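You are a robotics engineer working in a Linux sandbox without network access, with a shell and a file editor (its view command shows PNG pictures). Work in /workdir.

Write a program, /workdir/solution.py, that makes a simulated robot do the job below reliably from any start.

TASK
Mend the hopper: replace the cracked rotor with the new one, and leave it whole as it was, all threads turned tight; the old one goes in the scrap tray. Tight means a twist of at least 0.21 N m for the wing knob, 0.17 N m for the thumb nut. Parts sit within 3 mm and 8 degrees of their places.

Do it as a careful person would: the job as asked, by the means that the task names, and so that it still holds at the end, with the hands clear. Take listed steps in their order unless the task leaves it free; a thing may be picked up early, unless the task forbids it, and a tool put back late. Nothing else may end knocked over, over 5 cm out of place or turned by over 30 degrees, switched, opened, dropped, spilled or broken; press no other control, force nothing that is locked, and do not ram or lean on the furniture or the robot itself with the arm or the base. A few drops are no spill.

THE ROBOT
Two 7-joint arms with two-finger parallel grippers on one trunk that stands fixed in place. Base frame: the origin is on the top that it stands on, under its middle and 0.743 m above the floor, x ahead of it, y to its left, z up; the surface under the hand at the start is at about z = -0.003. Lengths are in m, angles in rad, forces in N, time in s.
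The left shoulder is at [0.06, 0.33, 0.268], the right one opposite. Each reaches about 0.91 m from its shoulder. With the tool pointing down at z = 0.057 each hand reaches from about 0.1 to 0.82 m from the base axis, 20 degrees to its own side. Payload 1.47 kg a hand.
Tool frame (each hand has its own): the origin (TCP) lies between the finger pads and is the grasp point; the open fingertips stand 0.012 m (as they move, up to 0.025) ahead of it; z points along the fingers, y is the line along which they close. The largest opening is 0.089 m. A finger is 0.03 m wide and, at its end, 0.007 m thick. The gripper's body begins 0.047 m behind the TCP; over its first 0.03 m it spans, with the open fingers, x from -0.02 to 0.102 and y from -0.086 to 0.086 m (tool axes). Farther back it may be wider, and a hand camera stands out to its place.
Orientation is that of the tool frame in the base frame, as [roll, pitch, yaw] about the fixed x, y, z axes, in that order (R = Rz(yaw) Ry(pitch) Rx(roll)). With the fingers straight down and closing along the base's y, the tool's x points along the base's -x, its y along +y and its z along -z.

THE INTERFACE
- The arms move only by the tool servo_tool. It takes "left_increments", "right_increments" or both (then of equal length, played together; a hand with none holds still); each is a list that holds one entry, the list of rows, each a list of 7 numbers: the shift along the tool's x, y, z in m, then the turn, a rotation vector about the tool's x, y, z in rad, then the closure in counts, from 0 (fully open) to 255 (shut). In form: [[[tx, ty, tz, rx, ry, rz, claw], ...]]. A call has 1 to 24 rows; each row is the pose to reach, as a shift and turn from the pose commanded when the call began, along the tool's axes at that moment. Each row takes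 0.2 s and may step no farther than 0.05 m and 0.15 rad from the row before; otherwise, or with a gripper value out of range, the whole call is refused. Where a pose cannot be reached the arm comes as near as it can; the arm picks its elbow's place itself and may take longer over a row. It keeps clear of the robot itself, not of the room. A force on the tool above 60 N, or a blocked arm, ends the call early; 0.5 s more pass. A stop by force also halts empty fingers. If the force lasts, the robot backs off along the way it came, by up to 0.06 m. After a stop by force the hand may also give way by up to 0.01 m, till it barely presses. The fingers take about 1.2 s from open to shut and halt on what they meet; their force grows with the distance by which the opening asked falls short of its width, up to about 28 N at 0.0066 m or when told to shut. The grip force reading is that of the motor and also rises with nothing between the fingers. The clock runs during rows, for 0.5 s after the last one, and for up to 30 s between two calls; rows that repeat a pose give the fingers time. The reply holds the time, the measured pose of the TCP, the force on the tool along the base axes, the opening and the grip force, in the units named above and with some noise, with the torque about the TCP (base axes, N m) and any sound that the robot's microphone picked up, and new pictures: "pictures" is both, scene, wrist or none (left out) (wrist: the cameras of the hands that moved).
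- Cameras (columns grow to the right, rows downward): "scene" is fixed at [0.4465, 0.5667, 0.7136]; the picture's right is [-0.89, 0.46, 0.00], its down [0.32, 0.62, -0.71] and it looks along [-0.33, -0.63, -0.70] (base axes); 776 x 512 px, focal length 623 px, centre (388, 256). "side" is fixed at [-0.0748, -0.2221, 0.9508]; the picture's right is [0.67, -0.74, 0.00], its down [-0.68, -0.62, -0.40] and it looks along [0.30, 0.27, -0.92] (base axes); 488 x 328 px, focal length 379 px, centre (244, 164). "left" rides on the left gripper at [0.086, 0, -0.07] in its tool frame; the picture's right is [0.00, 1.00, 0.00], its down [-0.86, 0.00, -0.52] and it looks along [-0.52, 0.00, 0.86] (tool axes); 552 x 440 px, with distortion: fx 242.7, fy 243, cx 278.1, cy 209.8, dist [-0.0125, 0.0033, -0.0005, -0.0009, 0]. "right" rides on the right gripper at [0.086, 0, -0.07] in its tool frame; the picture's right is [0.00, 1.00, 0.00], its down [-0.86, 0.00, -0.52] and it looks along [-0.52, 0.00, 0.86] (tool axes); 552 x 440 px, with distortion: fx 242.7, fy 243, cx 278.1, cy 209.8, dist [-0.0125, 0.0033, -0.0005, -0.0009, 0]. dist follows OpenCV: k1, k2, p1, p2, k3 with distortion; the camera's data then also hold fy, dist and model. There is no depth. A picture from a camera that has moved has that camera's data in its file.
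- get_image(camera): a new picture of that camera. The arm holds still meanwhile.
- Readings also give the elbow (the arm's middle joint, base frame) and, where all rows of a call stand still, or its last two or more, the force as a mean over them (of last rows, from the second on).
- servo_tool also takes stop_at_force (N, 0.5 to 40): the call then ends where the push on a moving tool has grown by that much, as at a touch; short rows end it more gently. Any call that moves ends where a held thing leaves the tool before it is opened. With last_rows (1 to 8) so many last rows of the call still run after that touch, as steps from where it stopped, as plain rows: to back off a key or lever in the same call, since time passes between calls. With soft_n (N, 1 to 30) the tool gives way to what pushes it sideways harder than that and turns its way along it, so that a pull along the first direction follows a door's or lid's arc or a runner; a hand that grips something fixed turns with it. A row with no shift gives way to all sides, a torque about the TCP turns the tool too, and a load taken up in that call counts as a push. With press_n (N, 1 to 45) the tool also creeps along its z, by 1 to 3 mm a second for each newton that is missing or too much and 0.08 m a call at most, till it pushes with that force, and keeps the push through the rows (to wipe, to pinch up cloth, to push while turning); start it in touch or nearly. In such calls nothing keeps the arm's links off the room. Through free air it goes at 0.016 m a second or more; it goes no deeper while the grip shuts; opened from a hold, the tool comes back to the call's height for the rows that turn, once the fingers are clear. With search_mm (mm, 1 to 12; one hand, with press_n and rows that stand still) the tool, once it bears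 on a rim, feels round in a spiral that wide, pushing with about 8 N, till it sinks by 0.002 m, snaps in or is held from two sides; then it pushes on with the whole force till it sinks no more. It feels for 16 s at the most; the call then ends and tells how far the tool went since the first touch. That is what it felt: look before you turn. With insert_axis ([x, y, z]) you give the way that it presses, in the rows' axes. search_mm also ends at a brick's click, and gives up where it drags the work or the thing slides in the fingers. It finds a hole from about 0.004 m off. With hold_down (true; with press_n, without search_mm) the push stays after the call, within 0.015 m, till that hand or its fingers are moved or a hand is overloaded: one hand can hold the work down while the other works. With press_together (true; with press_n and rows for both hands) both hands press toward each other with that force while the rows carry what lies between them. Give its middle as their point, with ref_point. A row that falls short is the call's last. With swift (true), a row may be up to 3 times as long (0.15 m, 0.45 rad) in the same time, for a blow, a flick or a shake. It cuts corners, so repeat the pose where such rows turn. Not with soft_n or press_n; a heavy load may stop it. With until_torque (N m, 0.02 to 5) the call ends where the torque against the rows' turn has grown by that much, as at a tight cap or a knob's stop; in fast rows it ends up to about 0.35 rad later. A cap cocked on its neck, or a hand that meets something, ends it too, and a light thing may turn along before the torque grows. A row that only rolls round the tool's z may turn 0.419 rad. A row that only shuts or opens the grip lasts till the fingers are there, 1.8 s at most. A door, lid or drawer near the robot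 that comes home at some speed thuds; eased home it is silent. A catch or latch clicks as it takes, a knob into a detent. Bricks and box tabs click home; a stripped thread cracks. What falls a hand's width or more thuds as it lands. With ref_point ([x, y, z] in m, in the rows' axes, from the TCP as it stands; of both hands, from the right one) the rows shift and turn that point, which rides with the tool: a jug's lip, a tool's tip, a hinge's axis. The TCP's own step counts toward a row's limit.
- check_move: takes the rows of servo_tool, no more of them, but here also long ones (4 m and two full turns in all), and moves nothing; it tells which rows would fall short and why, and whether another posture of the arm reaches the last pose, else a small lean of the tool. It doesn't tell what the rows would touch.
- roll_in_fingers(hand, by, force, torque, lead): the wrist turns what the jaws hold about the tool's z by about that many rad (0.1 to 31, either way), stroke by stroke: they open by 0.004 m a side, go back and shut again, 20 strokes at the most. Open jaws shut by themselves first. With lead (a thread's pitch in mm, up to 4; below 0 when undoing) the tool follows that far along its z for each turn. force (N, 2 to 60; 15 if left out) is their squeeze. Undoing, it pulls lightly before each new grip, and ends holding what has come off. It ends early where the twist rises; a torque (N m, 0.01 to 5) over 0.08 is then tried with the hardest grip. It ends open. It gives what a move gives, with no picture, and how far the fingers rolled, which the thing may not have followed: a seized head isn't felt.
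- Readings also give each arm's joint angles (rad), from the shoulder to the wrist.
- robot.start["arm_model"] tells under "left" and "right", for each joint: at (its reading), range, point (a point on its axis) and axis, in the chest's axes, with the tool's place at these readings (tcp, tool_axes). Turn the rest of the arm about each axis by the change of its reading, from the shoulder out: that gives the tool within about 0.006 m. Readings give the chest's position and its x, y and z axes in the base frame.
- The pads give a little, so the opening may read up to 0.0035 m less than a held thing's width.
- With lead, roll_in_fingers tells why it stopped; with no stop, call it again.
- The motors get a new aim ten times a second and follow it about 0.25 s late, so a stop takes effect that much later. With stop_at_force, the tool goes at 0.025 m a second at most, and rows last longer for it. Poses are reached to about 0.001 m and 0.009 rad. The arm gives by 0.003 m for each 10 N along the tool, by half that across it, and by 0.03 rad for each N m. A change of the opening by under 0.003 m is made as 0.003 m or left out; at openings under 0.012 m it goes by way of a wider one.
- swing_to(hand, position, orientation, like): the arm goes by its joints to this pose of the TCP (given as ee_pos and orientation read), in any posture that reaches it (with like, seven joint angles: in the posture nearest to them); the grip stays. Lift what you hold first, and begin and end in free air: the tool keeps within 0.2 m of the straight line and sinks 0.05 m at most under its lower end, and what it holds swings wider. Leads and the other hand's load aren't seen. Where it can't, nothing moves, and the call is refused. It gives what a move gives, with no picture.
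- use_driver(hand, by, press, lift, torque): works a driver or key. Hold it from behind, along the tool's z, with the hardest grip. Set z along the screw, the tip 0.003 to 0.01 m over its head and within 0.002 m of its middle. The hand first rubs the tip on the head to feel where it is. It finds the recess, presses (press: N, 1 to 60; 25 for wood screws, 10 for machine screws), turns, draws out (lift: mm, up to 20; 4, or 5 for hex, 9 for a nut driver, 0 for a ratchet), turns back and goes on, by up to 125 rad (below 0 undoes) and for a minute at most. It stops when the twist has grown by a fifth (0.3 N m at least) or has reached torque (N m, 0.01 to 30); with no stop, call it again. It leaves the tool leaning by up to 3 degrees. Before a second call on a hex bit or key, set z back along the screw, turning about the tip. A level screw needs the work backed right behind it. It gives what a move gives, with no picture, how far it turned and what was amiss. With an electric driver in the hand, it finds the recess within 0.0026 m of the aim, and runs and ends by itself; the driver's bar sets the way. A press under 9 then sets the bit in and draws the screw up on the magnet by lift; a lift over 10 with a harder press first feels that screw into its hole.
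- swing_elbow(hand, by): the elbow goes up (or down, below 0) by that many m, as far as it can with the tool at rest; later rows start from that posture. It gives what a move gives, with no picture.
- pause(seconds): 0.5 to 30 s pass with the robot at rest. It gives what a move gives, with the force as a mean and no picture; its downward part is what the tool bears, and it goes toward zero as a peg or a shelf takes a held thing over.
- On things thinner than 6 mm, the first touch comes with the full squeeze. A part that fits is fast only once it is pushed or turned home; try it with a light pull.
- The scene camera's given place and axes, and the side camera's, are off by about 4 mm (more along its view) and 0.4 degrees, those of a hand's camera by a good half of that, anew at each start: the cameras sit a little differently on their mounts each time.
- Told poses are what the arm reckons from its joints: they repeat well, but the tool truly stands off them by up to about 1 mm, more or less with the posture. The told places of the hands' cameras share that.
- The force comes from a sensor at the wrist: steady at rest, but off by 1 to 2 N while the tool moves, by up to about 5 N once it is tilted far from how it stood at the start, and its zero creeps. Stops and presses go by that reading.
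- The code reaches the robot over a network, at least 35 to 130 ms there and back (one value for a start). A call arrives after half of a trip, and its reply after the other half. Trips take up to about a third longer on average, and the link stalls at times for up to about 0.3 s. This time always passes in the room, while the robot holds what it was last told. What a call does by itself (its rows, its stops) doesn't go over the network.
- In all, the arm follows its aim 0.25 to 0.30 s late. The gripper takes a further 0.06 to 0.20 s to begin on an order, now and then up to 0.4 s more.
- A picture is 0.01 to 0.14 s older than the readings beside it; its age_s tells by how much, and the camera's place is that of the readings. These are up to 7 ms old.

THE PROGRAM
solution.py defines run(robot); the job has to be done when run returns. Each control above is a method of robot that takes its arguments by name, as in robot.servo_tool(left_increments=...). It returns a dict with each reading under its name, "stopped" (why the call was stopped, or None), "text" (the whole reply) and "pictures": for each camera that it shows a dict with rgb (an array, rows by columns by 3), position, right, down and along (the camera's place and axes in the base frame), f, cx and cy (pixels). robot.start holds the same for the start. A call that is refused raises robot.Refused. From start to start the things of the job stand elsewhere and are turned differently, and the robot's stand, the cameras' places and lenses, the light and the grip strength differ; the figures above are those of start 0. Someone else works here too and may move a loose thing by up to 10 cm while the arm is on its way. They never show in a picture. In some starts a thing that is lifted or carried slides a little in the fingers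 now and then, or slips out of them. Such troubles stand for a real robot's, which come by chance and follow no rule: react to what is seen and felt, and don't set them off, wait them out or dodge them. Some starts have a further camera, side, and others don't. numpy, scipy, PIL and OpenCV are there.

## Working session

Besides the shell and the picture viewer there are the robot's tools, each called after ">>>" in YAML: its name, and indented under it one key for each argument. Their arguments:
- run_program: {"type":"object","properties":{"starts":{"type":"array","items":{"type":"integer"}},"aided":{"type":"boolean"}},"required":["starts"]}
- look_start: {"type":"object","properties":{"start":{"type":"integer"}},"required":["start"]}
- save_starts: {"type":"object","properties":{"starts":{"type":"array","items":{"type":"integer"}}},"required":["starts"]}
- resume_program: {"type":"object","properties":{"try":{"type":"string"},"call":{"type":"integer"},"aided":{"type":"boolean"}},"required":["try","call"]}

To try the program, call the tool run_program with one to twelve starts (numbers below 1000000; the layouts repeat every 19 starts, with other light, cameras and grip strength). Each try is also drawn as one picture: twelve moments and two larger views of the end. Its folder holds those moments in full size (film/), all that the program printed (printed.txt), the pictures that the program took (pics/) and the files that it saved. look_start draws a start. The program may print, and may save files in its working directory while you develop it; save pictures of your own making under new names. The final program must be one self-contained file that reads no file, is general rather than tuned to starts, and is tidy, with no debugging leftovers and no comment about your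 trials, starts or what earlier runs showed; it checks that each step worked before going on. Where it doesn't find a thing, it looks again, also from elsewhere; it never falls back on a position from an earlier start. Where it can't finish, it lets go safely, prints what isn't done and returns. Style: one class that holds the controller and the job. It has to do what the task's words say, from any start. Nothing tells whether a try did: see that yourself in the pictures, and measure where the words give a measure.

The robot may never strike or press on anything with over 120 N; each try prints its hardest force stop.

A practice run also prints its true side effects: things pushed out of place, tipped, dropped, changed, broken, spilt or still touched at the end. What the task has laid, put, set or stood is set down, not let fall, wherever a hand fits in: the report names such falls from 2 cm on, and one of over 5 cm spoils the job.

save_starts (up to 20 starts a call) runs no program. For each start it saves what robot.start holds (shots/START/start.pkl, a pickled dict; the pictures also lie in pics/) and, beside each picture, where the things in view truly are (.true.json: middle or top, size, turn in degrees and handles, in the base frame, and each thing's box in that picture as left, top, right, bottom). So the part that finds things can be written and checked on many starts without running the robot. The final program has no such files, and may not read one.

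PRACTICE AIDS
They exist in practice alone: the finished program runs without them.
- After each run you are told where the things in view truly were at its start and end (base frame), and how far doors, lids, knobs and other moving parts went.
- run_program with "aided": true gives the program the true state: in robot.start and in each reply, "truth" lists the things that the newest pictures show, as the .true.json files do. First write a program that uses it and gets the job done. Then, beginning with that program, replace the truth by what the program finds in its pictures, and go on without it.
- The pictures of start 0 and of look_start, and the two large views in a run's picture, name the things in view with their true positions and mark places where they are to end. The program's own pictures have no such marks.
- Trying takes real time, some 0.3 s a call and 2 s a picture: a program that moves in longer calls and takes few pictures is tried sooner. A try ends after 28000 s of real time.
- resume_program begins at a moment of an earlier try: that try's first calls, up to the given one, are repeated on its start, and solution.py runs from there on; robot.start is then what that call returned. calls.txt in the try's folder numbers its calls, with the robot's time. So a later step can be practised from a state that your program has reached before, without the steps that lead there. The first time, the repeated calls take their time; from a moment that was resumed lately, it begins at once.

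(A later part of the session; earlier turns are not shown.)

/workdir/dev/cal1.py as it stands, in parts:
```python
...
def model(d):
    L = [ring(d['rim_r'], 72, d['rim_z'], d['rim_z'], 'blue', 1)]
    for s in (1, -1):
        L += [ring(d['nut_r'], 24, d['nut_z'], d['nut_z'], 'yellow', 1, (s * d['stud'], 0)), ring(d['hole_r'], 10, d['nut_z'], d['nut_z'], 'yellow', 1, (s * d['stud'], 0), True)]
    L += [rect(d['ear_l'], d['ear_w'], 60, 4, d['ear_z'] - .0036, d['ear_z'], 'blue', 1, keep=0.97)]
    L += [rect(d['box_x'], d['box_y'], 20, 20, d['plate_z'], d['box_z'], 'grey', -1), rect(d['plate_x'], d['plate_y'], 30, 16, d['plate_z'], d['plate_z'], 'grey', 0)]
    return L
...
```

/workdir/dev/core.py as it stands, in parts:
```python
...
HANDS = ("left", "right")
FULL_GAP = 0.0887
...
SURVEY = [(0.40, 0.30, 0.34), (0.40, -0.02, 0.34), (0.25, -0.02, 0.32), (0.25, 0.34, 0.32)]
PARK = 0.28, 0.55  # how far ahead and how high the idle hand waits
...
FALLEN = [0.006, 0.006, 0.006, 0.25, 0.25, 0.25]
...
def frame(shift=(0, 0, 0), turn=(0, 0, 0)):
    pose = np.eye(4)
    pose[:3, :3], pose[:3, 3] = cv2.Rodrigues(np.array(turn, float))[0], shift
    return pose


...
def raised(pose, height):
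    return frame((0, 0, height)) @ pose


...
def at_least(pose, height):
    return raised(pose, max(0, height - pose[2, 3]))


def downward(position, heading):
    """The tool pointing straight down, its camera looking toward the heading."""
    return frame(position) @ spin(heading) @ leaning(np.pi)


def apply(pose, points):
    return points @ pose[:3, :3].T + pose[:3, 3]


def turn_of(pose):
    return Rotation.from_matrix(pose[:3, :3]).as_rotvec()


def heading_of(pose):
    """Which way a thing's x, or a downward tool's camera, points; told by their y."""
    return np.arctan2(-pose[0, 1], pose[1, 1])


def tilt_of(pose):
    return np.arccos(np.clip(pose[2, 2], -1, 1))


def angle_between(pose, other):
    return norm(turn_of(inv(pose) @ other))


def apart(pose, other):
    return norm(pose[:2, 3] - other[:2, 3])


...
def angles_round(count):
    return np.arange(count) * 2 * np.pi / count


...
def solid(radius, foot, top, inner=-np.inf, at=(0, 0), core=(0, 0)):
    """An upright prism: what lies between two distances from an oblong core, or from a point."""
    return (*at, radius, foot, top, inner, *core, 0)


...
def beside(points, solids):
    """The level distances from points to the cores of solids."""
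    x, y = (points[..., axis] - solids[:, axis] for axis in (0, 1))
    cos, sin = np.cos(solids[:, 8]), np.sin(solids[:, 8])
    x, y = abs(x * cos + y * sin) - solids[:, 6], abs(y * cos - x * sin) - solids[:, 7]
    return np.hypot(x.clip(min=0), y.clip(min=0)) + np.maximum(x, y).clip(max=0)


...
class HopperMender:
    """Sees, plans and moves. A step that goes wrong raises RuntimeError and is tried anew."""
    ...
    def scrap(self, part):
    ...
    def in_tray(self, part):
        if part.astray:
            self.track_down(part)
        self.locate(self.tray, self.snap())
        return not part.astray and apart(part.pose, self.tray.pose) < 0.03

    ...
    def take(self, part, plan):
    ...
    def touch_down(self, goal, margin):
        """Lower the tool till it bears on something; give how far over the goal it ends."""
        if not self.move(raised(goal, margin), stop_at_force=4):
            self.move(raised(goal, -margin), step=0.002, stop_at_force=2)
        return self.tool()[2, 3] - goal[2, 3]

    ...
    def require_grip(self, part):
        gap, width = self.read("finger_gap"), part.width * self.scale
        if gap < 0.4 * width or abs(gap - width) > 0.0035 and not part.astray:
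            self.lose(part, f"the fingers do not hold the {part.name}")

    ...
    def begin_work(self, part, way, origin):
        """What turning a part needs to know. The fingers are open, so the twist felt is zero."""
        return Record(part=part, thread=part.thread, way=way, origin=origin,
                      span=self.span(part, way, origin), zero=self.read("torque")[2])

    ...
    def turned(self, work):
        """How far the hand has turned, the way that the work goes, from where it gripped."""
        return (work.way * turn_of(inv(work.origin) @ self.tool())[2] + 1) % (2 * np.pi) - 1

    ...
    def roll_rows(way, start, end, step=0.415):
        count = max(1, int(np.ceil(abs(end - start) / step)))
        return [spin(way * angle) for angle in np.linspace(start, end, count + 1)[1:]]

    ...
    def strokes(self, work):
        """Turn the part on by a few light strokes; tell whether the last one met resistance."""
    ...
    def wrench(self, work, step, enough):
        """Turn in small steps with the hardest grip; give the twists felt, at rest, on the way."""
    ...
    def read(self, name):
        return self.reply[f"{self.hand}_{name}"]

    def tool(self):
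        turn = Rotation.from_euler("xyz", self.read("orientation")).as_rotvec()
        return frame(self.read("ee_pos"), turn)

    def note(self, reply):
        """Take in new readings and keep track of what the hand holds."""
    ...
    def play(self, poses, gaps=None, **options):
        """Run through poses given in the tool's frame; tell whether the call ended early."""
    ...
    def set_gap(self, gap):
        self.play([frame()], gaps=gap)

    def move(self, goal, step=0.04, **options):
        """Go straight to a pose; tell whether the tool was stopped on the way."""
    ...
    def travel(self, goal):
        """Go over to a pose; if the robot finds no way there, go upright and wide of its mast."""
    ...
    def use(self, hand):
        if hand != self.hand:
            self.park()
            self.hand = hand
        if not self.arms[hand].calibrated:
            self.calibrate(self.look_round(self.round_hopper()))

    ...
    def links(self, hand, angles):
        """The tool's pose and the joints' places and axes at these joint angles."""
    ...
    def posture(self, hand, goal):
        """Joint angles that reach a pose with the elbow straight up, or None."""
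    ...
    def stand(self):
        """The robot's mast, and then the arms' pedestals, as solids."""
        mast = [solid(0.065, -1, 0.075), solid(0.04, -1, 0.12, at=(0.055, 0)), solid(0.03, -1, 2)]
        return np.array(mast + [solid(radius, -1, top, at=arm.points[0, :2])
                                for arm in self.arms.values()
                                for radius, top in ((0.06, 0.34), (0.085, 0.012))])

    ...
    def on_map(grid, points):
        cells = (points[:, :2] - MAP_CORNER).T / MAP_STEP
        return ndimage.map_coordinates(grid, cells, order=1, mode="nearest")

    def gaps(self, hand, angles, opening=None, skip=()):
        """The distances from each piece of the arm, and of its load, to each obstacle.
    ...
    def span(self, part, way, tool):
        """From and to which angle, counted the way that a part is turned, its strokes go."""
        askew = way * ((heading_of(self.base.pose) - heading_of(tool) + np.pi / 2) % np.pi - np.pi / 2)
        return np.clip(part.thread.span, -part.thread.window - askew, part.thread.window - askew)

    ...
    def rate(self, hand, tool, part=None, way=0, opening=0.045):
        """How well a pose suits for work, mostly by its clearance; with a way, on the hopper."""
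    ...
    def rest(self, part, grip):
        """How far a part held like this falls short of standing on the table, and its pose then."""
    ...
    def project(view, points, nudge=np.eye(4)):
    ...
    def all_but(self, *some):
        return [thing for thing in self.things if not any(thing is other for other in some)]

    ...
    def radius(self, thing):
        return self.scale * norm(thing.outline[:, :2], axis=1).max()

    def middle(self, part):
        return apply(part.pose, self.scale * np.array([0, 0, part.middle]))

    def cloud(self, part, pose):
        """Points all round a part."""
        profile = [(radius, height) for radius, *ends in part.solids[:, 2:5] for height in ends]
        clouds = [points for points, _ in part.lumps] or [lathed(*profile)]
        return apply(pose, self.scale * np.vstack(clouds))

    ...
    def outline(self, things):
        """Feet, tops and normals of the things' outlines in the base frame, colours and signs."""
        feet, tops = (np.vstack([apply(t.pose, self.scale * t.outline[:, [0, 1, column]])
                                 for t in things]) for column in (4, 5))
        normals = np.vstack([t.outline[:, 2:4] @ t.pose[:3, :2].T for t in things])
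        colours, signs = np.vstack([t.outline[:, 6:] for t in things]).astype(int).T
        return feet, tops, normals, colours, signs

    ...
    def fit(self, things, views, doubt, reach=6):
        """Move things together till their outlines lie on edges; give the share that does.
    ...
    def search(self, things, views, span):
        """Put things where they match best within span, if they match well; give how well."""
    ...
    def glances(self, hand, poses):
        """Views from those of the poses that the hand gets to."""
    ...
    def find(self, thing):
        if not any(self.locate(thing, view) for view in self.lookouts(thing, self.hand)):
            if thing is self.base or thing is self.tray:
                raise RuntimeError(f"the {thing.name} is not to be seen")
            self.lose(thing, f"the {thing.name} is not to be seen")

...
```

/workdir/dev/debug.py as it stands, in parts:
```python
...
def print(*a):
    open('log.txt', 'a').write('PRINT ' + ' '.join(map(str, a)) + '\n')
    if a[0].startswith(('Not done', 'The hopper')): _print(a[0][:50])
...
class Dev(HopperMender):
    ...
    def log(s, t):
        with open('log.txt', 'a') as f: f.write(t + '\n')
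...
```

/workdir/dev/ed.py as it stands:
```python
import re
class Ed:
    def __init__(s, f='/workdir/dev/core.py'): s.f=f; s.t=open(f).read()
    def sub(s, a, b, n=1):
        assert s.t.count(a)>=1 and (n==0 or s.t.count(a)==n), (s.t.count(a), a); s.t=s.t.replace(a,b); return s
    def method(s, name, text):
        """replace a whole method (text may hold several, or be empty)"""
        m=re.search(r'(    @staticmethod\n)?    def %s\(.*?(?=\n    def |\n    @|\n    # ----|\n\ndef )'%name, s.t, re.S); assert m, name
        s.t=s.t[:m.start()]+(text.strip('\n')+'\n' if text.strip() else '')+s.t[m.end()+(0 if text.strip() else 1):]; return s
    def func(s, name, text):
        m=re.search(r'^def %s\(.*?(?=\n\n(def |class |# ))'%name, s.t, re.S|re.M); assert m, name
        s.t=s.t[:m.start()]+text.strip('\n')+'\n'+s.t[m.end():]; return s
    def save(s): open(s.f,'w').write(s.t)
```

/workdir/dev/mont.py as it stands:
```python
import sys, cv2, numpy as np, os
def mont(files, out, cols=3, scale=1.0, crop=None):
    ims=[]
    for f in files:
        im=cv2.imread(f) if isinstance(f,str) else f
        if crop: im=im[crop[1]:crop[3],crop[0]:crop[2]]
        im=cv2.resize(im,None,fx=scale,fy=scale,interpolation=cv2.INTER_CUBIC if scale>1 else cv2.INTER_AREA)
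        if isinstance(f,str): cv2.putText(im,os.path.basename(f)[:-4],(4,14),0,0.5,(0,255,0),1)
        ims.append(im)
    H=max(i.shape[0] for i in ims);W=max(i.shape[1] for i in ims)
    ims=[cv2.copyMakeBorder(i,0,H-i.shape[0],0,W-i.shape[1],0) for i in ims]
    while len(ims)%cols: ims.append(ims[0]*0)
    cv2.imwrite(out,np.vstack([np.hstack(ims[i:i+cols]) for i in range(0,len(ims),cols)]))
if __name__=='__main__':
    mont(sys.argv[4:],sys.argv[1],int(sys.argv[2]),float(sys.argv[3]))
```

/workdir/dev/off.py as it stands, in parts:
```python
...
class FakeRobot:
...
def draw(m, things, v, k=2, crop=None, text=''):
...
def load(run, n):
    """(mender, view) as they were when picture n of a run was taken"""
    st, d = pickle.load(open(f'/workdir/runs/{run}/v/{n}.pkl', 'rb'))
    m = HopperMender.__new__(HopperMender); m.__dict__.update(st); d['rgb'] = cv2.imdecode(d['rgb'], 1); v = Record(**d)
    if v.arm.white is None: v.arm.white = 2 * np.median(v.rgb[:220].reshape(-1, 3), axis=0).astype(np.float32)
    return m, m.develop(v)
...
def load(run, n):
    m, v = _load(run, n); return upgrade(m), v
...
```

```bash
cd /workdir; cat > /tmp/e.py <<'E'
from ed import Ed
e = Ed()
e.sub('''AMPLE = 0.03''', '''WALL = -0.47  # the bench stands in a corner; the wall on the right may be this near
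MIDDLE = 0.3, 0.08  # of the place of work
AMPLE = 0.03''')
e.sub('''def backed(pose, distance):''', '''def swivelled(pose, angle):
    """A pose turned about the plumb line through it."""
    return frame(pose[:3, 3], (0, 0, angle)) @ frame(-pose[:3, 3]) @ pose


def backed(pose, distance):''')
e.method('check_scrap', '''
    def check_scrap(self, part):
        self.use("left")
        if not part.astray:
            self.find(part)
        if not self.in_tray(part):
            self.scrap(part)
''')
e.sub('''            self.find(part)
            self.travel(backed(expected @ plan.grip, 0.07))
        if apart(part.pose, expected) > 0.012 or angle_between(part.pose, expected) > 0.3:
            raise RuntimeError(f"the {part.name} has moved")
''', '''            self.find(part)
        if apart(part.pose, expected) > 0.012 or angle_between(part.pose, expected) > 0.3:
            raise RuntimeError(f"the {part.name} has moved")
        if self.arms[self.hand].gap != plan.opening:
            self.set_gap(plan.opening)
            self.travel(backed(part.pose @ plan.grip, 0.07))
''')
e.sub('''        for _ in range(3):
            if not self.move(raised(start, part.lead_in * self.scale + 0.028), stop_at_force=7):
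                return
''', '''        lift = part.lead_in * self.scale + 0.028
        clear = at_least(backed(start, 0 if seated else lift), start[2, 3] + lift)
        for _ in range(3):
            if not self.move(clear, stop_at_force=7):
                return
''')
e.sub('''        part = self.held
        if self.touch_down(pose @ self.grip, 0.012) > 0.006:''', '''        part = self.held
        pose = swivelled(pose, heading_of(self.tool()) - heading_of(pose @ self.grip))
        if self.touch_down(pose @ self.grip, 0.012) > 0.006:''')
e.method('is_fast', '''
    def is_fast(self):
        """Pull lightly at what the fingers hold; then ease off, as the hopper would come along."""
        weight = np.median(self.arms[self.hand].weights[-3:])

        def pulls(step):
            for _ in range(6):
                self.play([frame((0, 0, step))])
                yield weight - self.read("ft_force")[2]

        if not any(pull > 1.7 for pull in pulls(-0.0006)):
            return False
        if not any(pull < 1.2 for pull in pulls(0.0008)):
            raise RuntimeError("the pull on the hand does not ease")
        return True
''')
e.method('unscrew', '''
    def unscrew(self, part, origin):
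        work, thread = self.begin_work(part, -1, origin), part.thread
        self.set_gap(0)
        self.require_grip(part)
        if thread.engaged > thread.turns / 3:
            self.loosen(work)
        else:
            thread.engaged = 0
        while thread.engaged > 0.5 or self.is_fast():
            if thread.engaged < -thread.turns:
                thread.engaged = thread.turns / 2
                raise RuntimeError(f"the {part.name} does not come off its thread")
            if thread.engaged < -1:  # what binds at the end of its thread is freed by turning it in
                self.play(self.roll_rows(1, 0, 0.5))
            self.strokes(work)

    def loosen(self, work):
        twists = self.wrench(work, 0.1, lambda twists: len(twists) > 6 and max(twists[-6:]) < 0.08)
        if max(twists[-6:]) >= 0.08:
            raise RuntimeError(f"the {work.part.name} does not come loose")
        self.play(self.roll_rows(-1, 0, max(work.span[1] - self.turned(work), 0)))
        work.thread.engaged -= work.span[1] / (2 * np.pi)
''')
e.sub('''        if apart(start, goal) > 0.3 or any(angles is None for angles in ends):
            return False
''', '''        if any(angles is None for angles in ends) or angle_between(start, goal) > 2.8:
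            return False
        lagging, tucked = abs(ends[0][2] - self.read("joint angles")[2]), ends[0][2] + ends[1][2]
        if lagging > 0.7 or apart(start, goal) > (0.04 if tucked else 0.3):
            return False  # the elbow keeps to its planned place only in a swing
''')
e.method('swing', '''
    def swing(self, goal):
        """Swing over to a pose, no higher than it takes to pass clear of everything."""
        start, first, best = self.tool(), self.read("joint angles"), None
        for height in self.table + np.arange(0.15, 0.5, 0.025):
            angles, last = (self.posture(self.hand, at_least(pose, height)) for pose in (start, goal))
            if angles is not None:
                start, first = at_least(start, height), angles
            if last is None:
                continue
            path = np.linspace(first, last, 20)
            clearance = min(0.025, *(self.gaps(self.hand, angles).min() for angles in path))
            if best is None or clearance > best.clearance + 0.001:
                best = Record(clearance=clearance, start=start, end=at_least(goal, height), like=last)
            if clearance >= 0.025:
                break
        if best is None:
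            raise RuntimeError("the place is out of reach")
        if best.start[2, 3] > self.tool()[2, 3] + 0.003:
            self.move(best.start, step=0.03)
        self.note(self.robot.swing_to(
            hand=self.hand, position=best.end[:3, 3].tolist(), like=best.like.tolist(),
            orientation=Rotation.from_matrix(goal[:3, :3]).as_euler("xyz").tolist()))
        if self.reply["stopped"]:
            raise RuntimeError("the arm was stopped on its way")
        if best.end[2, 3] > goal[2, 3] + 0.003:
            self.move(goal, step=0.02)
''')
e.sub('''        """Joint angles that reach a pose with the elbow straight up, or None."""
        arm, free = self.arms[hand], [0, 1, 3, 4, 5, 6]
        side = np.sign(arm.axes[0, 2])
        bearing = np.arctan2(*(goal[:2, 3] - arm.points[0, :2])[::-1])
        roll = side * (bearing - heading_of(goal)) + np.pi
        angles = np.array([side * bearing, 0, 0, 2.2, 0, 1, roll])
''', '''        """Joint angles that reach a pose, or None. The elbow is up, and tucked in by the wall."""
        arm, free = self.arms[hand], [0, 1, 3, 4, 5, 6]
        x, y = goal[:2, 3] - arm.points[0, :2]
        bearing, tuck = np.arctan2(y, x), np.interp(np.hypot(x, y), (0.3, 0.45), (arm.tuck, 0))
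        angles = np.array([bearing - tuck, 0, tuck, 2.2, 0, 1, bearing - heading_of(goal) + np.pi])
''')
e.sub('''                      axes=np.array(model["axis"]) @ chest[:3, :3].T,
''', '''                      axes=np.array(model["axis"]) @ chest[:3, :3].T, tuck=0.9 * (hand == "right"),
''')
e.sub('''        tool, points, _ = self.links(hand, angles)
        forearm = np.r_[np.linspace(points[3], points[5], 4), points[6:]]
''', '''        tool, points, axes = self.links(hand, angles)
        forearm = np.r_[np.linspace(points[3], points[5], 4), points[6:]]
        forearm[0] -= 0.095 * axes[3]  # the elbow bulges to one side
''')
e.sub('''        parked = solid(0.13, PARK[1] - 0.03, 2, at=(PARK[0], other)), solid(0.07, 0.3, 2, at=(0.06, other))
        solids = np.r_[self.stand(), parked, [solid(9, -1, self.table)],
                       self.solids(self.all_but(self.held, *skip))]
''', '''        fixed = [solid(0.13, PARK[1] - 0.03, 2, at=(PARK[0], other)),
                 solid(0.07, 0.3, 2, at=(0.06, other)), solid(9, -1, self.table),
                 solid(0, -1, 2, at=(0, WALL - 1), core=(9, 1))]
        solids = np.r_[self.stand(), fixed, self.solids(self.all_but(self.held, *skip))]
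''')
e.sub('''        return (score - 0.018 * (hand != "left") - 0.008 * blinded - 0.3 * stretch
                - 0.0005 * turning - 0.03 * cramp)''', '''        wound = max(0, abs(rolls).max() - 2.6)
        return (score - 0.018 * (hand != "left") - 0.008 * blinded - 0.3 * stretch
                - 0.0005 * turning - 0.03 * cramp - 0.008 * wound)''')
e.sub('''        poses = [frame(pose[:3, 3], (0, 0, turn)) @ frame(-pose[:3, 3]) @ pose for turn in turns]
''', '''        poses = [swivelled(pose, turn) for turn in turns]
''')
e.method('free_spot', '''
    def room_at(self, points):
        """The level distances from points to whatever stands on the table."""
        solids = np.r_[self.stand(), self.solids(self.all_but(self.held))]
        known = (beside(points[:, None], solids) - solids[:, 2]).min(axis=1)
        return np.minimum(known, self.on_map(self.room, points))

    def free_spot(self, part, grip, hands):
        """A pose for a gripped part on bare table, near by and in easy reach of these hands."""
        spots = np.mgrid[0.2:0.56:0.02, -0.34:0.62:0.02].reshape(2, -1).T
        wanted, leeway = (0.12, 0.1) if part.astray and part.lumps else (0.04, 0.2)
        lack = np.maximum(wanted + self.radius(part) - self.room_at(spots), 0)
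        cost = norm(spots - part.pose[:2, 3], axis=1) + 10 * lack
        for hand in hands:
            reach = norm(spots - self.arms[hand].points[0, :2], axis=1)
            cost += 10 * np.maximum(abs(reach - 0.46) - leeway, 0)
        options, (_, rest) = [], self.rest(part, grip)
        while len(options) < 300 and not any(score > 0.025 for score, _, _ in options):
            spot = spots[cost.argmin()]
            for turn in angles_round(12):
                pose = frame((*spot, self.table), (0, 0, turn)) @ rest
                room = self.room_at(apply(pose, self.scale * part.outline[:, [0, 1, 4]])).min()
                score = min(self.rate(self.hand, pose @ grip), 2 * room - 0.02)
                options.append((score, cost.min(), pose))
            cost[norm(spots - spot, axis=1) < 0.045] = np.inf
        return max(options, key=lambda option: option[0] - 0.03 * option[1])[2]
''')
e.method('lookouts', '''
    def lookouts(self, thing, hand):
        """Wide views, first round where a thing last was, as far out as the hand has room."""
        for (x, y, z), heading in product([(*thing.pose[:2, 3], 0.28), *SURVEY], (np.pi, 1, -1)):
            places = np.linspace((x, y, z), (*MIDDLE, z), 5)
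            poses = [downward(place, heading + turn) for place in places for turn in (0, 0.4, -0.4)]
            clear = (pose for pose in poses if self.rate(hand, pose, opening=FULL_GAP) > 0.005)
            yield from self.glances(hand, islice(clear, 1))
''')
e.save()
E
dev/py /tmp/e.py; cat > /tmp/a.py <<'E'
from off import *
m=HopperMender(FakeRobot(13))
for h in HANDS: print(m.arms[h].axes[0])
def ext(a):
    t,p,ax=m.links('right',a); return (p[3]-0.095*ax[3])[1]-0.045
for tuck in (0,0.6,0.9,1.2):
  m.arms['right'].tuck=tuck; print('tuck',tuck)
  park=m.posture('right',downward((0.28,-0.33,0.55),np.pi)); print('  park',park.round(2),m.links('right',park)[1][3].round(3),ext(park).round(3))
  for p,h in (((0.309,-0.105,0.276),172),((0.305,-0.143,0.28),100),((0.22,-0.2,0.1),180),((0.25,-0.05,0.1),180),((0.2,0.0,0.2),180),((0.17,0.1,0.2),180),((0.17,0.21,0.2),160)):
    a=m.posture('right',downward(p,np.radians(h))); print('  ',p,None if a is None else (a.round(2),ext(a).round(3), min(ext(q) for q in np.linspace(park,a,20)).round(3)))
E
dev/py /tmp/a.py
```

```text
[ 0.  0. -1.]
[0. 0. 1.]
tuck 0
  park [-0.   -0.53  0.    1.53  0.    2.14  0.  ] [-0.043 -0.33   0.547] -0.47
   (0.309, -0.105, 0.276) (array([ 0.73, -0.49,  0.  ,  2.36,  0.  ,  1.27,  0.87]), np.float64(-0.506), np.float64(-0.506))
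   (0.305, -0.143, 0.28) (array([ 0.65, -0.59,  0.  ,  2.42,  0.  ,  1.31,  2.05]), np.float64(-0.522), np.float64(-0.522))
   (0.22, -0.2, 0.1) (array([ 0.68, -0.85,  0.  ,  3.1 ,  0.  ,  0.89,  0.68]), np.float64(-0.565), np.float64(-0.565))
   (0.25, -0.05, 0.1) (array([ 0.97, -0.22,  0.  ,  2.68,  0.  ,  0.68,  0.97]), np.float64(-0.438), np.float64(-0.489))
   (0.2, 0.0, 0.2) (array([ 1.17, -0.34,  0.  ,  2.47,  0.  ,  1.01,  1.17]), np.float64(-0.457), np.float64(-0.497))
   (0.17, 0.1, 0.2) (array([ 1.32, -0.05,  0.  ,  2.19, -0.  ,  1.01,  1.32]), np.float64(-0.363), np.float64(-0.487))
   (0.17, 0.21, 0.2) (array([ 1.37,  0.29,  0.  ,  1.75, -0.  ,  1.1 ,  1.72]), np.float64(-0.262), np.float64(-0.482))
tuck 0.6Traceback (most recent call last):
  File "/tmp/a.py", line 8, in <module>
    park=m.posture('right',downward((0.28,-0.33,0.55),np.pi)); print('  park',park.round(2),m.links('right',park)[1][3].round(3),ext(park).round(3))
                                                                              ^^^^^^^^^^
AttributeError: 'NoneType' object has no attribute 'round'
```

```bash
cd /workdir; cat > /tmp/a.py <<'E'
from off import *
from scipy.optimize import least_squares
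m=HopperMender(FakeRobot(13))
for h in HANDS:
    t,p,ax=m.links(h,np.array([0,0,0,1.57,0,1.57,0])); print(h,ax.round(2).tolist(),m.arms[h].limits[[0,2,4,6]].round(2).tolist())
G=downward((0.28,-0.33,0.55),np.pi)
a=np.array([0,-0.53,0,1.53,0,2.14,0])
for q1 in (-0.2,-0.4,-0.6,-0.8,-1.0,-1.2):
    def f(x):
        t=m.links('right',np.r_[q1,x])[0]; return np.r_[G[:3,3]-t[:3,3],0.3*turn_of(G@inv(t))]
    a[1:]=least_squares(f,a[1:]).x; a[0]=q1; t,p,ax=m.links('right',a); print(a.round(2),p[3].round(3),((p[3]-0.095*ax[3])[1]-0.045).round(3))
E
dev/py /tmp/a.py
```

```text
left [[0.0, 0.0, -1.0], [-0.0, 1.0, 0.0], [0.0, -0.0, -1.0], [-0.0, 1.0, -0.0], [-1.0, -0.0, -0.0], [-0.0, 1.0, -0.0], [-0.0, -0.0, 1.0]] [[-3.05, 3.05], [-3.05, 3.05], [-3.05, 3.05], [-3.05, 3.05]]
right [[0.0, 0.0, 1.0], [-0.0, 1.0, 0.0], [0.0, 0.0, 1.0], [-0.0, 1.0, -0.0], [1.0, 0.0, 0.0], [-0.0, 1.0, -0.0], [0.0, 0.0, -1.0]] [[-3.05, 3.05], [-3.05, 3.05], [-3.05, 3.05], [-3.05, 3.05]]
[-0.2  -0.54  0.09  1.53  0.06  2.14 -0.09] [-0.042 -0.305  0.547] -0.444
[-0.4  -0.55  0.18  1.53  0.11  2.15 -0.19] [-0.037 -0.279  0.545] -0.416
[-0.6  -0.57  0.26  1.53  0.17  2.16 -0.28] [-0.028 -0.253  0.542] -0.386
[-0.8  -0.6   0.33  1.52  0.23  2.19 -0.39] [-0.015 -0.228  0.537] -0.354
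[-1.   -0.65  0.39  1.51  0.29  2.22 -0.5 ] [ 0.002 -0.203  0.531] -0.32
[-1.2  -0.7   0.43  1.5   0.36  2.26 -0.62] [ 0.025 -0.18   0.523] -0.285
```

```bash
cd /workdir; cat > /tmp/e.py <<'E'
from ed import Ed
e = Ed()
e.sub('''        angles = np.array([bearing - tuck, 0, tuck, 2.2, 0, 1, bearing - heading_of(goal) + np.pi])
''', '''        angles = np.array([bearing - tuck, 0, tuck, 2.2, 0, 1, bearing - heading_of(goal) + np.pi])
        angles[::2] *= np.sign(arm.axes[0, 2])
''')
e.sub('tuck=0.9 *', 'tuck=0.3 *')
e.save()
E
dev/py /tmp/e.py; cat > /tmp/a.py <<'E'
from off import *
m=HopperMender(FakeRobot(13))
def ext(a):
    t,p,ax=m.links('right',a); return round(float((p[3]-0.095*ax[3])[1]-0.045),3)
for tuck in (0.3,0.38):
  m.arms['right'].tuck=tuck; print('tuck',tuck)
  park=m.posture('right',downward((0.28,-0.33,0.55),np.pi)); print('  park',park.round(2),m.links('right',park)[1][3].round(3),ext(park))
  for p,h in (((0.309,-0.105,0.276),172),((0.305,-0.143,0.28),100),((0.22,-0.2,0.1),180),((0.25,-0.05,0.1),180),((0.2,0.0,0.2),180),((0.17,0.1,0.2),180),((0.17,0.21,0.2),160)):
    a=m.posture('right',downward(p,np.radians(h))); print('  ',p,None if a is None else (a.round(2),ext(a), min(ext(q) for q in np.linspace(park,a,20))))
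E
dev/py /tmp/a.py
```

```text
tuck 0.3
  park [-0.71 -0.59  0.3   1.52  0.2   2.17 -0.34] [-0.022 -0.24   0.54 ] -0.369
   (0.309, -0.105, 0.276) (array([ 0.46, -0.5 ,  0.23,  2.36,  0.11,  1.27,  0.77]), -0.481, -0.481)
   (0.305, -0.143, 0.28) (array([ 0.29, -0.62,  0.28,  2.42,  0.17,  1.32,  1.88]), -0.479, -0.479)
   (0.22, -0.2, 0.1) (array([ 0.46, -0.87,  0.3 ,  3.09,  0.29,  0.92,  0.48]), -0.52, -0.52)
   (0.25, -0.05, 0.1) (array([ 0.76, -0.22,  0.22,  2.68,  0.08,  0.68,  0.92]), -0.43, -0.459)
   (0.2, 0.0, 0.2) (array([ 0.97, -0.35,  0.18,  2.47,  0.07,  1.02,  1.11]), -0.452, -0.472)
   (0.17, 0.1, 0.2) (array([ 1.31, -0.05,  0.01,  2.19,  0.  ,  1.01,  1.32]), -0.363, -0.466)
   (0.17, 0.21, 0.2) (array([ 1.37,  0.29,  0.  ,  1.75, -0.  ,  1.1 ,  1.72]), -0.262, -0.459)
tuck 0.38
  park [-0.96 -0.64  0.38  1.51  0.28  2.21 -0.48] [-0.002 -0.208  0.533] -0.327
   (0.309, -0.105, 0.276) (array([ 0.38, -0.51,  0.29,  2.36,  0.15,  1.28,  0.73]), -0.474, -0.474)
   (0.305, -0.143, 0.28) (array([ 0.19, -0.63,  0.36,  2.42,  0.22,  1.33,  1.83]), -0.465, -0.465)
   (0.22, -0.2, 0.1) (array([ 0.4 , -0.88,  0.38,  3.09,  0.36,  0.94,  0.43]), -0.506, -0.506)
   (0.25, -0.05, 0.1) (array([ 0.7 , -0.23,  0.28,  2.68,  0.1 ,  0.68,  0.9 ]), -0.428, -0.453)
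   (0.2, 0.0, 0.2) (array([ 0.92, -0.35,  0.23,  2.47,  0.09,  1.02,  1.09]), -0.45, -0.467)
   (0.17, 0.1, 0.2) (array([ 1.3 , -0.05,  0.02,  2.19,  0.  ,  1.01,  1.32]), -0.363, -0.463)
   (0.17, 0.21, 0.2) (array([ 1.37,  0.29,  0.  ,  1.75, -0.  ,  1.1 ,  1.72]), -0.262, -0.456)
```

```bash
cd /workdir; cat > /tmp/e.py <<'E'
from ed import Ed
e = Ed()
e.sub('tuck=0.3 *', 'tuck=0.22 *')
e.sub('''        other = -self.arms[hand].points[0, 1]
        fixed = [solid(0.13, PARK[1] - 0.03, 2, at=(PARK[0], other)),
                 solid(0.07, 0.3, 2, at=(0.06, other)), solid(9, -1, self.table),
                 solid(0, -1, 2, at=(0, WALL - 1), core=(9, 1))]
        solids = np.r_[self.stand(), fixed, self.solids(self.all_but(self.held, *skip))]
''', '''        x, y = self.arms[hand].points[0, :2] * (1, -1)
        other_arm = [solid(0.13, PARK[1] - 0.03, 2, at=(PARK[0], y)), solid(0.07, 0.3, 2, at=(x, y)),
                     solid(0.05, 0.22, 2, at=(x + 0.04, y + 0.075))]
        room = [solid(9, -1, self.table), solid(0, -1, 2, at=(0, WALL - 1), core=(9, 1))]
        solids = np.r_[self.stand(), other_arm, room, self.solids(self.all_but(self.held, *skip))]
''')
e.sub('WALL = -0.47 ', 'WALL = -0.48 ')
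e.save()
E
dev/py /tmp/e.py; cat dev/t2.py; grep -n "slope = 0 if" dev/core.py
```

```text
from off import *
def world(st):
    m = HopperMender(FakeRobot(st)); T={t['name']:t for t in truth(st)}; b=T['hopper base']
    m.scale=b['size'][0]/228.2; m.table=b['foot_top_z'][0]
    P=lambda t: frame((*t['centre'][:2],m.table))@spin(np.radians(t['yaw']))
    m.assemble(P(b),(m.bowl,*m.nuts,m.knob,m.old)); m.new.pose=P(T['rotor'])
    m.tray=make_tray(*np.array(T['scrap tray']['size'])*(.5,.5,1)/m.scale); m.tray.pose=P(T['scrap tray']); m.things.append(m.tray)
    cells = MAP_CORNER + MAP_STEP * np.moveaxis(np.indices(MAP_CELLS), 0, -1); L=T['leaflet']
    q=apply(inv(P(L)),np.dstack([cells,np.zeros(MAP_CELLS)])); taken=(abs(q[...,0])<L['size'][0]/2)&(abs(q[...,1])<L['size'][1]/2)|(cells[...,0]>.56)|(cells[...,1]<-.5)|(cells[...,1]>.64)
    d=ndimage.distance_transform_edt; m.room=m.tall_room=MAP_STEP*(d(~taken)-d(taken)); return m
def desc(m,part,p):
    T=part.pose@p.grip; ob='B' if m.bowl.seated and apart(T@frame((.086,0,0)),m.base.pose)<.05 else ''
    lean=np.degrees(np.arccos(-T[2,2].clip(-1,1)))
    return f"{p.hand[0].upper()}{p.score*1000:.0f}{ob}"+(f'/{lean:.0f}' if lean>1 else '')
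if __name__=='__main__':
  for st in range(19):
    m=world(st); t0=time.time(); out=[]
    for part in (*m.nuts,m.bowl,m.knob,m.old):
        p=m.choose_grasp(part); s=desc(m,part,p); m.hand=p.hand; m.held,m.grip,part.seated=part,p.grip,False
        if part is m.old: sc,part.pose=m.best_turn(raised(m.tray.pose,.004),angles_round(12),m.grip); s+=f'>{sc*1000:.0f}'
        else: q=m.free_spot(part,m.grip,{m.hand}); s+=f'>{apart(q,part.pose)*100:.0f}cm'; part.pose=q
        m.held=None; out.append(s)
    out.append('|')
    for part in (m.new,m.knob,m.bowl,*m.nuts):
        pr={}
        for hand, (number, grip) in product(HANDS, enumerate(part.grips)):
            pr[hand, number] = max(m.rate(hand, m.seat(part) @ m.grip_frame(part, grip, turn), part, 1) for turn in part.seat_turns)
        p=m.choose_grasp(part,prospects=pr); s=desc(m,part,p)+f'({max(pr.values())*1000:.0f})'
        if p.score < min(0.005, max(pr.values()) - 0.01): s+=' RESTAGE '+desc(m,part,m.choose_grasp(part))
        out.append(s); m.assemble(m.base.pose,[part])
    print(st,' '.join(out),f'{time.time()-t0:.0f}s')
912:            slope = 0 if any(thing.astray for thing in self.things) else SLOPE  # walls don't lean
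```

```bash
cd /workdir; nproc; OMP_NUM_THREADS=1 dev/py t2.py
```

```text
2
0 L29>36cm L25>24cm L29>46cm L27>15cm L29>25 | L29(29) L23(26) L29(29) L25(29) L25(25) 1s
1 L29>8cm L26>12cm L29>42cm L28>13cm L30>27 | L30(30) L25(28) L29(29) L26(29) L26(26) 1s
2 L29>7cm R2B>12cm L29>41cm L26>14cm L30>26 | L25/14(30) L25(28) L29(29) L25(29) R2(2) 1s
3 L28>7cm L30>12cm L30>34cm L28>13cm L30>27 | L25/14(30) L26(30) L30(30) L25(29) L26(30) 1s
4 L-1B>12cm L28>9cm L30>44cm L30>13cm L30>26 | L30(30) L26(28) L30(30) L-0(-1) L25(28) 1s
5 L29>11cm R1B>19cm L29>32cm L26>16cm L30>23 | L24/14(30) L26(30) L29(29) L27(29) R1(1) 2s
6 L29>16cm L17B>14cm L29>45cm L28>20cm L30>25 | L30(30) L27(28) L30(29) L27(29) L18(17) 1s
7 L29>9cm L28>8cm L29>37cm L29>13cm L30>24 | R-37/14(30) RESTAGE L12/26 L27(28) L30(29) L26(29) L25(28) 2s
8 L25>17cm L28>8cm L29>40cm L29>24cm L30>6 | R-36/14(30) RESTAGE L3/26 L27(28) L30(29) L27(27) L25(28) 2s
9 L-9>12cm R11>12cm L30>45cm L29>13cm L30>24 | L30(30) L26(30) L30(30) L-9(-9) R7(11) 1s
10 L29>12cm L28>8cm L29>46cm L29>13cm L30>29 | L25/14(30) L27(28) L30(29) L26(29) L25(28) 1s
11 L20B>12cm L28>14cm L30>37cm L30>12cm L30>25 | L30(30) L26(28) L30(30) L20(20) L27(28) 1s
12 L28>7cm L29>13cm L30>38cm L28>20cm L30>26 | L25/14(30) L26(30) L30(30) L25(28) L27(30) 1s
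13 L22>12cm R-3>13cm L30>38cm L28>12cm L30>26 | L30(30) L23(23) L30(30) L23(22) R-3(-3) 1s
14 L29>12cm L28>22cm L29>24cm L27>22cm L30>24 | L30(30) L24(30) L28(29) L26(29) L27(28) 1s
15 L19B>13cm L22>12cm L30>36cm L30>14cm L30>25 | R-11/14(30) RESTAGE L12/26 L26(28) L30(30) L18(18) L22(22) 2s
16 L20>19cm L28>9cm L30>28cm L29>12cm L30>23 | L25/14(30) L25(28) L30(30) L20(20) L27(28) 1s
17 L12>26cm L25>7cm L29>43cm L27>22cm L29>27 | L25/14(29) L27(28) L29(29) L12(12) L24(25) 1s
18 L1>10cm R11>8cm L30>38cm L28>43cm L30>27 | L24/14(30) L27(30) L30(30) L2(1) R4(11) 2s
```

```bash
cd /workdir; cat > /tmp/a.py <<'E'
import glob,re
for f in sorted(glob.glob('/workdir/runs/0[12]*/log.txt')):
    L=open(f).read().split('\n'); step=''; take=None; lastdrop=-99
    for i,l in enumerate(L):
        if l.startswith('== '): step=l[3:28]
        if l.startswith('DROP'): lastdrop=i
        if re.search(r'#\d+ \d+s take ',l): take=(L[i-1],l)
        if ('left the tool' in l) and i-lastdrop>6 and take:
            g=lambda l: re.search(r'#\d+ (\d+)s (\w+) . (\[.*?\])',l).groups()
            try: a,b=g(take[0]),g(l)
            except: continue
            ex=next((x for x in L[i:i+70] if ' examine ' in x),'')
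            k=re.search(r'tilt (\S+).*seated (\d) astray (\d)',ex)
            print(f.split('/')[-2],step,'dt',int(b[0])-int(a[0]),b[1],[round(y-x) for x,y in zip(eval(a[2]),eval(b[2]))],k.groups() if k else '')
E
python /tmp/a.py
```

```text
022_start1 take off the thumb nut (c dt 126 regrip [-61, 206, -28] 
022_start1 take off the thumb nut (c dt 151 regrip [-63, 207, -28] 
022_start1 take off the thumb nut (c dt 170 regrip [-64, 208, -28] 
024_start9 fit the thumb nut (call 4 dt 4 swing [-100, 19, 153] 
025_start15 take off the thumb nut (c dt 2 take [0, 0, 12] 
026_start15 fit the wing knob (call 3 dt 16 lower_here [-1, 0, 78] 
028_start26 take off the thumb nut (c dt 2 take [0, 0, 31] ('0/0', '1', '0')
029_start100 take off the thumb nut (c dt 4 glide [32, -50, 33] ('0/180', '0', '1')
029_start100 take off the thumb nut (c dt 12 swing [193, 686, 89] ('88/90', '0', '1')
029_start104 fit the thumb nut (call 5 dt 3 glide [0, 0, 107] ('179/180', '0', '1')
029_start104 fit the thumb nut (call 5 dt 10 touch_down [44, 238, 23] ('91/90', '0', '1')
029_start107 take off the thumb nut (c dt 2 take [0, -1, 32] ('0/0', '1', '0')
029_start108 take off the wing knob (c dt 10 touch_down [125, 6, -69] ('0/0', '0', '0')
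029_start109 take off the thumb nut (c dt 3 glide [0, 0, 92] ('40/39', '0', '1')
```

```bash
cd /workdir; grep -n -E "examine|pinch|TROUBLE| held " runs/029_start100/log.txt | head -14 | cut -c1-190; cat > /tmp/a.py <<'E'
from off import *
run='029_start100'
import re
l=[x for x in open(f'/workdir/runs/{run}/log.txt') if ' examine ' in x and '0/180' in x][0]
a,b=map(int,re.search(r'v(\d+)-(\d+)',l).groups())
m,_=load(run,b+1); part=[t for t in m.nuts if t.astray][0]
V=[load(run,n)[1] for n in range(a,b+1)]
ims=[]
p0=part.pose
for flip in (0,1):
    part.pose=p0@frame((0,0,m.scale*19),(np.pi,0,0)) if flip else p0
    q=m.fit([part],V,FALLEN,6); print(flip,q,(part.pose[:3,3]*1000).round(1),np.degrees(tilt_of(part.pose)), m.cloud(part,part.pose)[:,2].min()-m.table)
    for v in V:
        c=m.project(v,m.middle(part)); ims.append(draw(m,[part],v,6,(max(c[0]-35,0),max(c[1]-30,0),c[0]+35,c[1]+30),f'{flip} {q:.2f}'))
mont(ims,'/tmp/m.png',len(V))
E
dev/py /tmp/a.py
```

```text
99:  #119 276s glide l [331.4,-26.2,128.8] y102 F[0.0,0.3,-0.5] Tz0.01 g6.0/1.2 SR 6: the held thing left the tool 
100:!! TROUBLE the thumb nut slipped out of the fingers
114: v10-12 examine [331. -26.  63.] NOT thumb nut err [142.3,55.8,54.4] -0.4d tilt 0/180 q0 seated 0 astray 1 0s
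128: v15-17 examine [189. -81.   6.] thumb nut err [-0.5,0.5,-1.1] -0.1d tilt 179/180 q0.97 seated 0 astray 1 5s
129: pinch thumb nut left score -0 head 31 lean -0>67 tilt 112 w36
141:  #183 359s swing l [373.1,599.3,113.1] y-180 F[0.1,-0.2,-0.3] Tz0.03 g0.0/13.9 SR 14: the held thing left the tool !! ['heard: thud']
142:!! TROUBLE the thumb nut slipped out of the fingers
170: v20-25 examine [389. 600.  48.] thumb nut err [0.1,0.6,-0.5] -0.1d tilt 88/90 q0.43 seated 0 astray 1 9s
171: pinch thumb nut left score 8 head 13 lean -0>67 tilt 21 w36
195: v28 held thumb nut err [0.4,1.5,0.8] -0.0d tilt 21/23 slid [0.3, -0.7, 0.8] q0.84/0.84/1
214: v30-32 examine [384. 600.  10.] thumb nut err [0.1,0.8,-0.6] 0.1d tilt 0/0 q0.73 seated 0 astray 0 5s
303: v38 held thumb nut err [0.1,-0.4,-1.3] 0.5d tilt 0/0 slid [-0.9, 0.4, -0.0] q0.85/0.85/1
328: v42 held bowl err [0.1,0.0,-1.2] -0.2d tilt 0/0 slid [-0.7, 0.1, -0.7] q0.59/0.8/56
404: v46 held wing knob err [0.4,0.2,-1.3] 0.3d tilt 0/0 slid [-0.2, 0.2, 0.0] q0.75/0.81/5
0 0.0 [331.3 -26.2  52.5] 0.21366913308138813 0.05497622188932701
1 0.0 [331.4 -26.2  73.8] 179.78633086691863 0.06021310873398664
```

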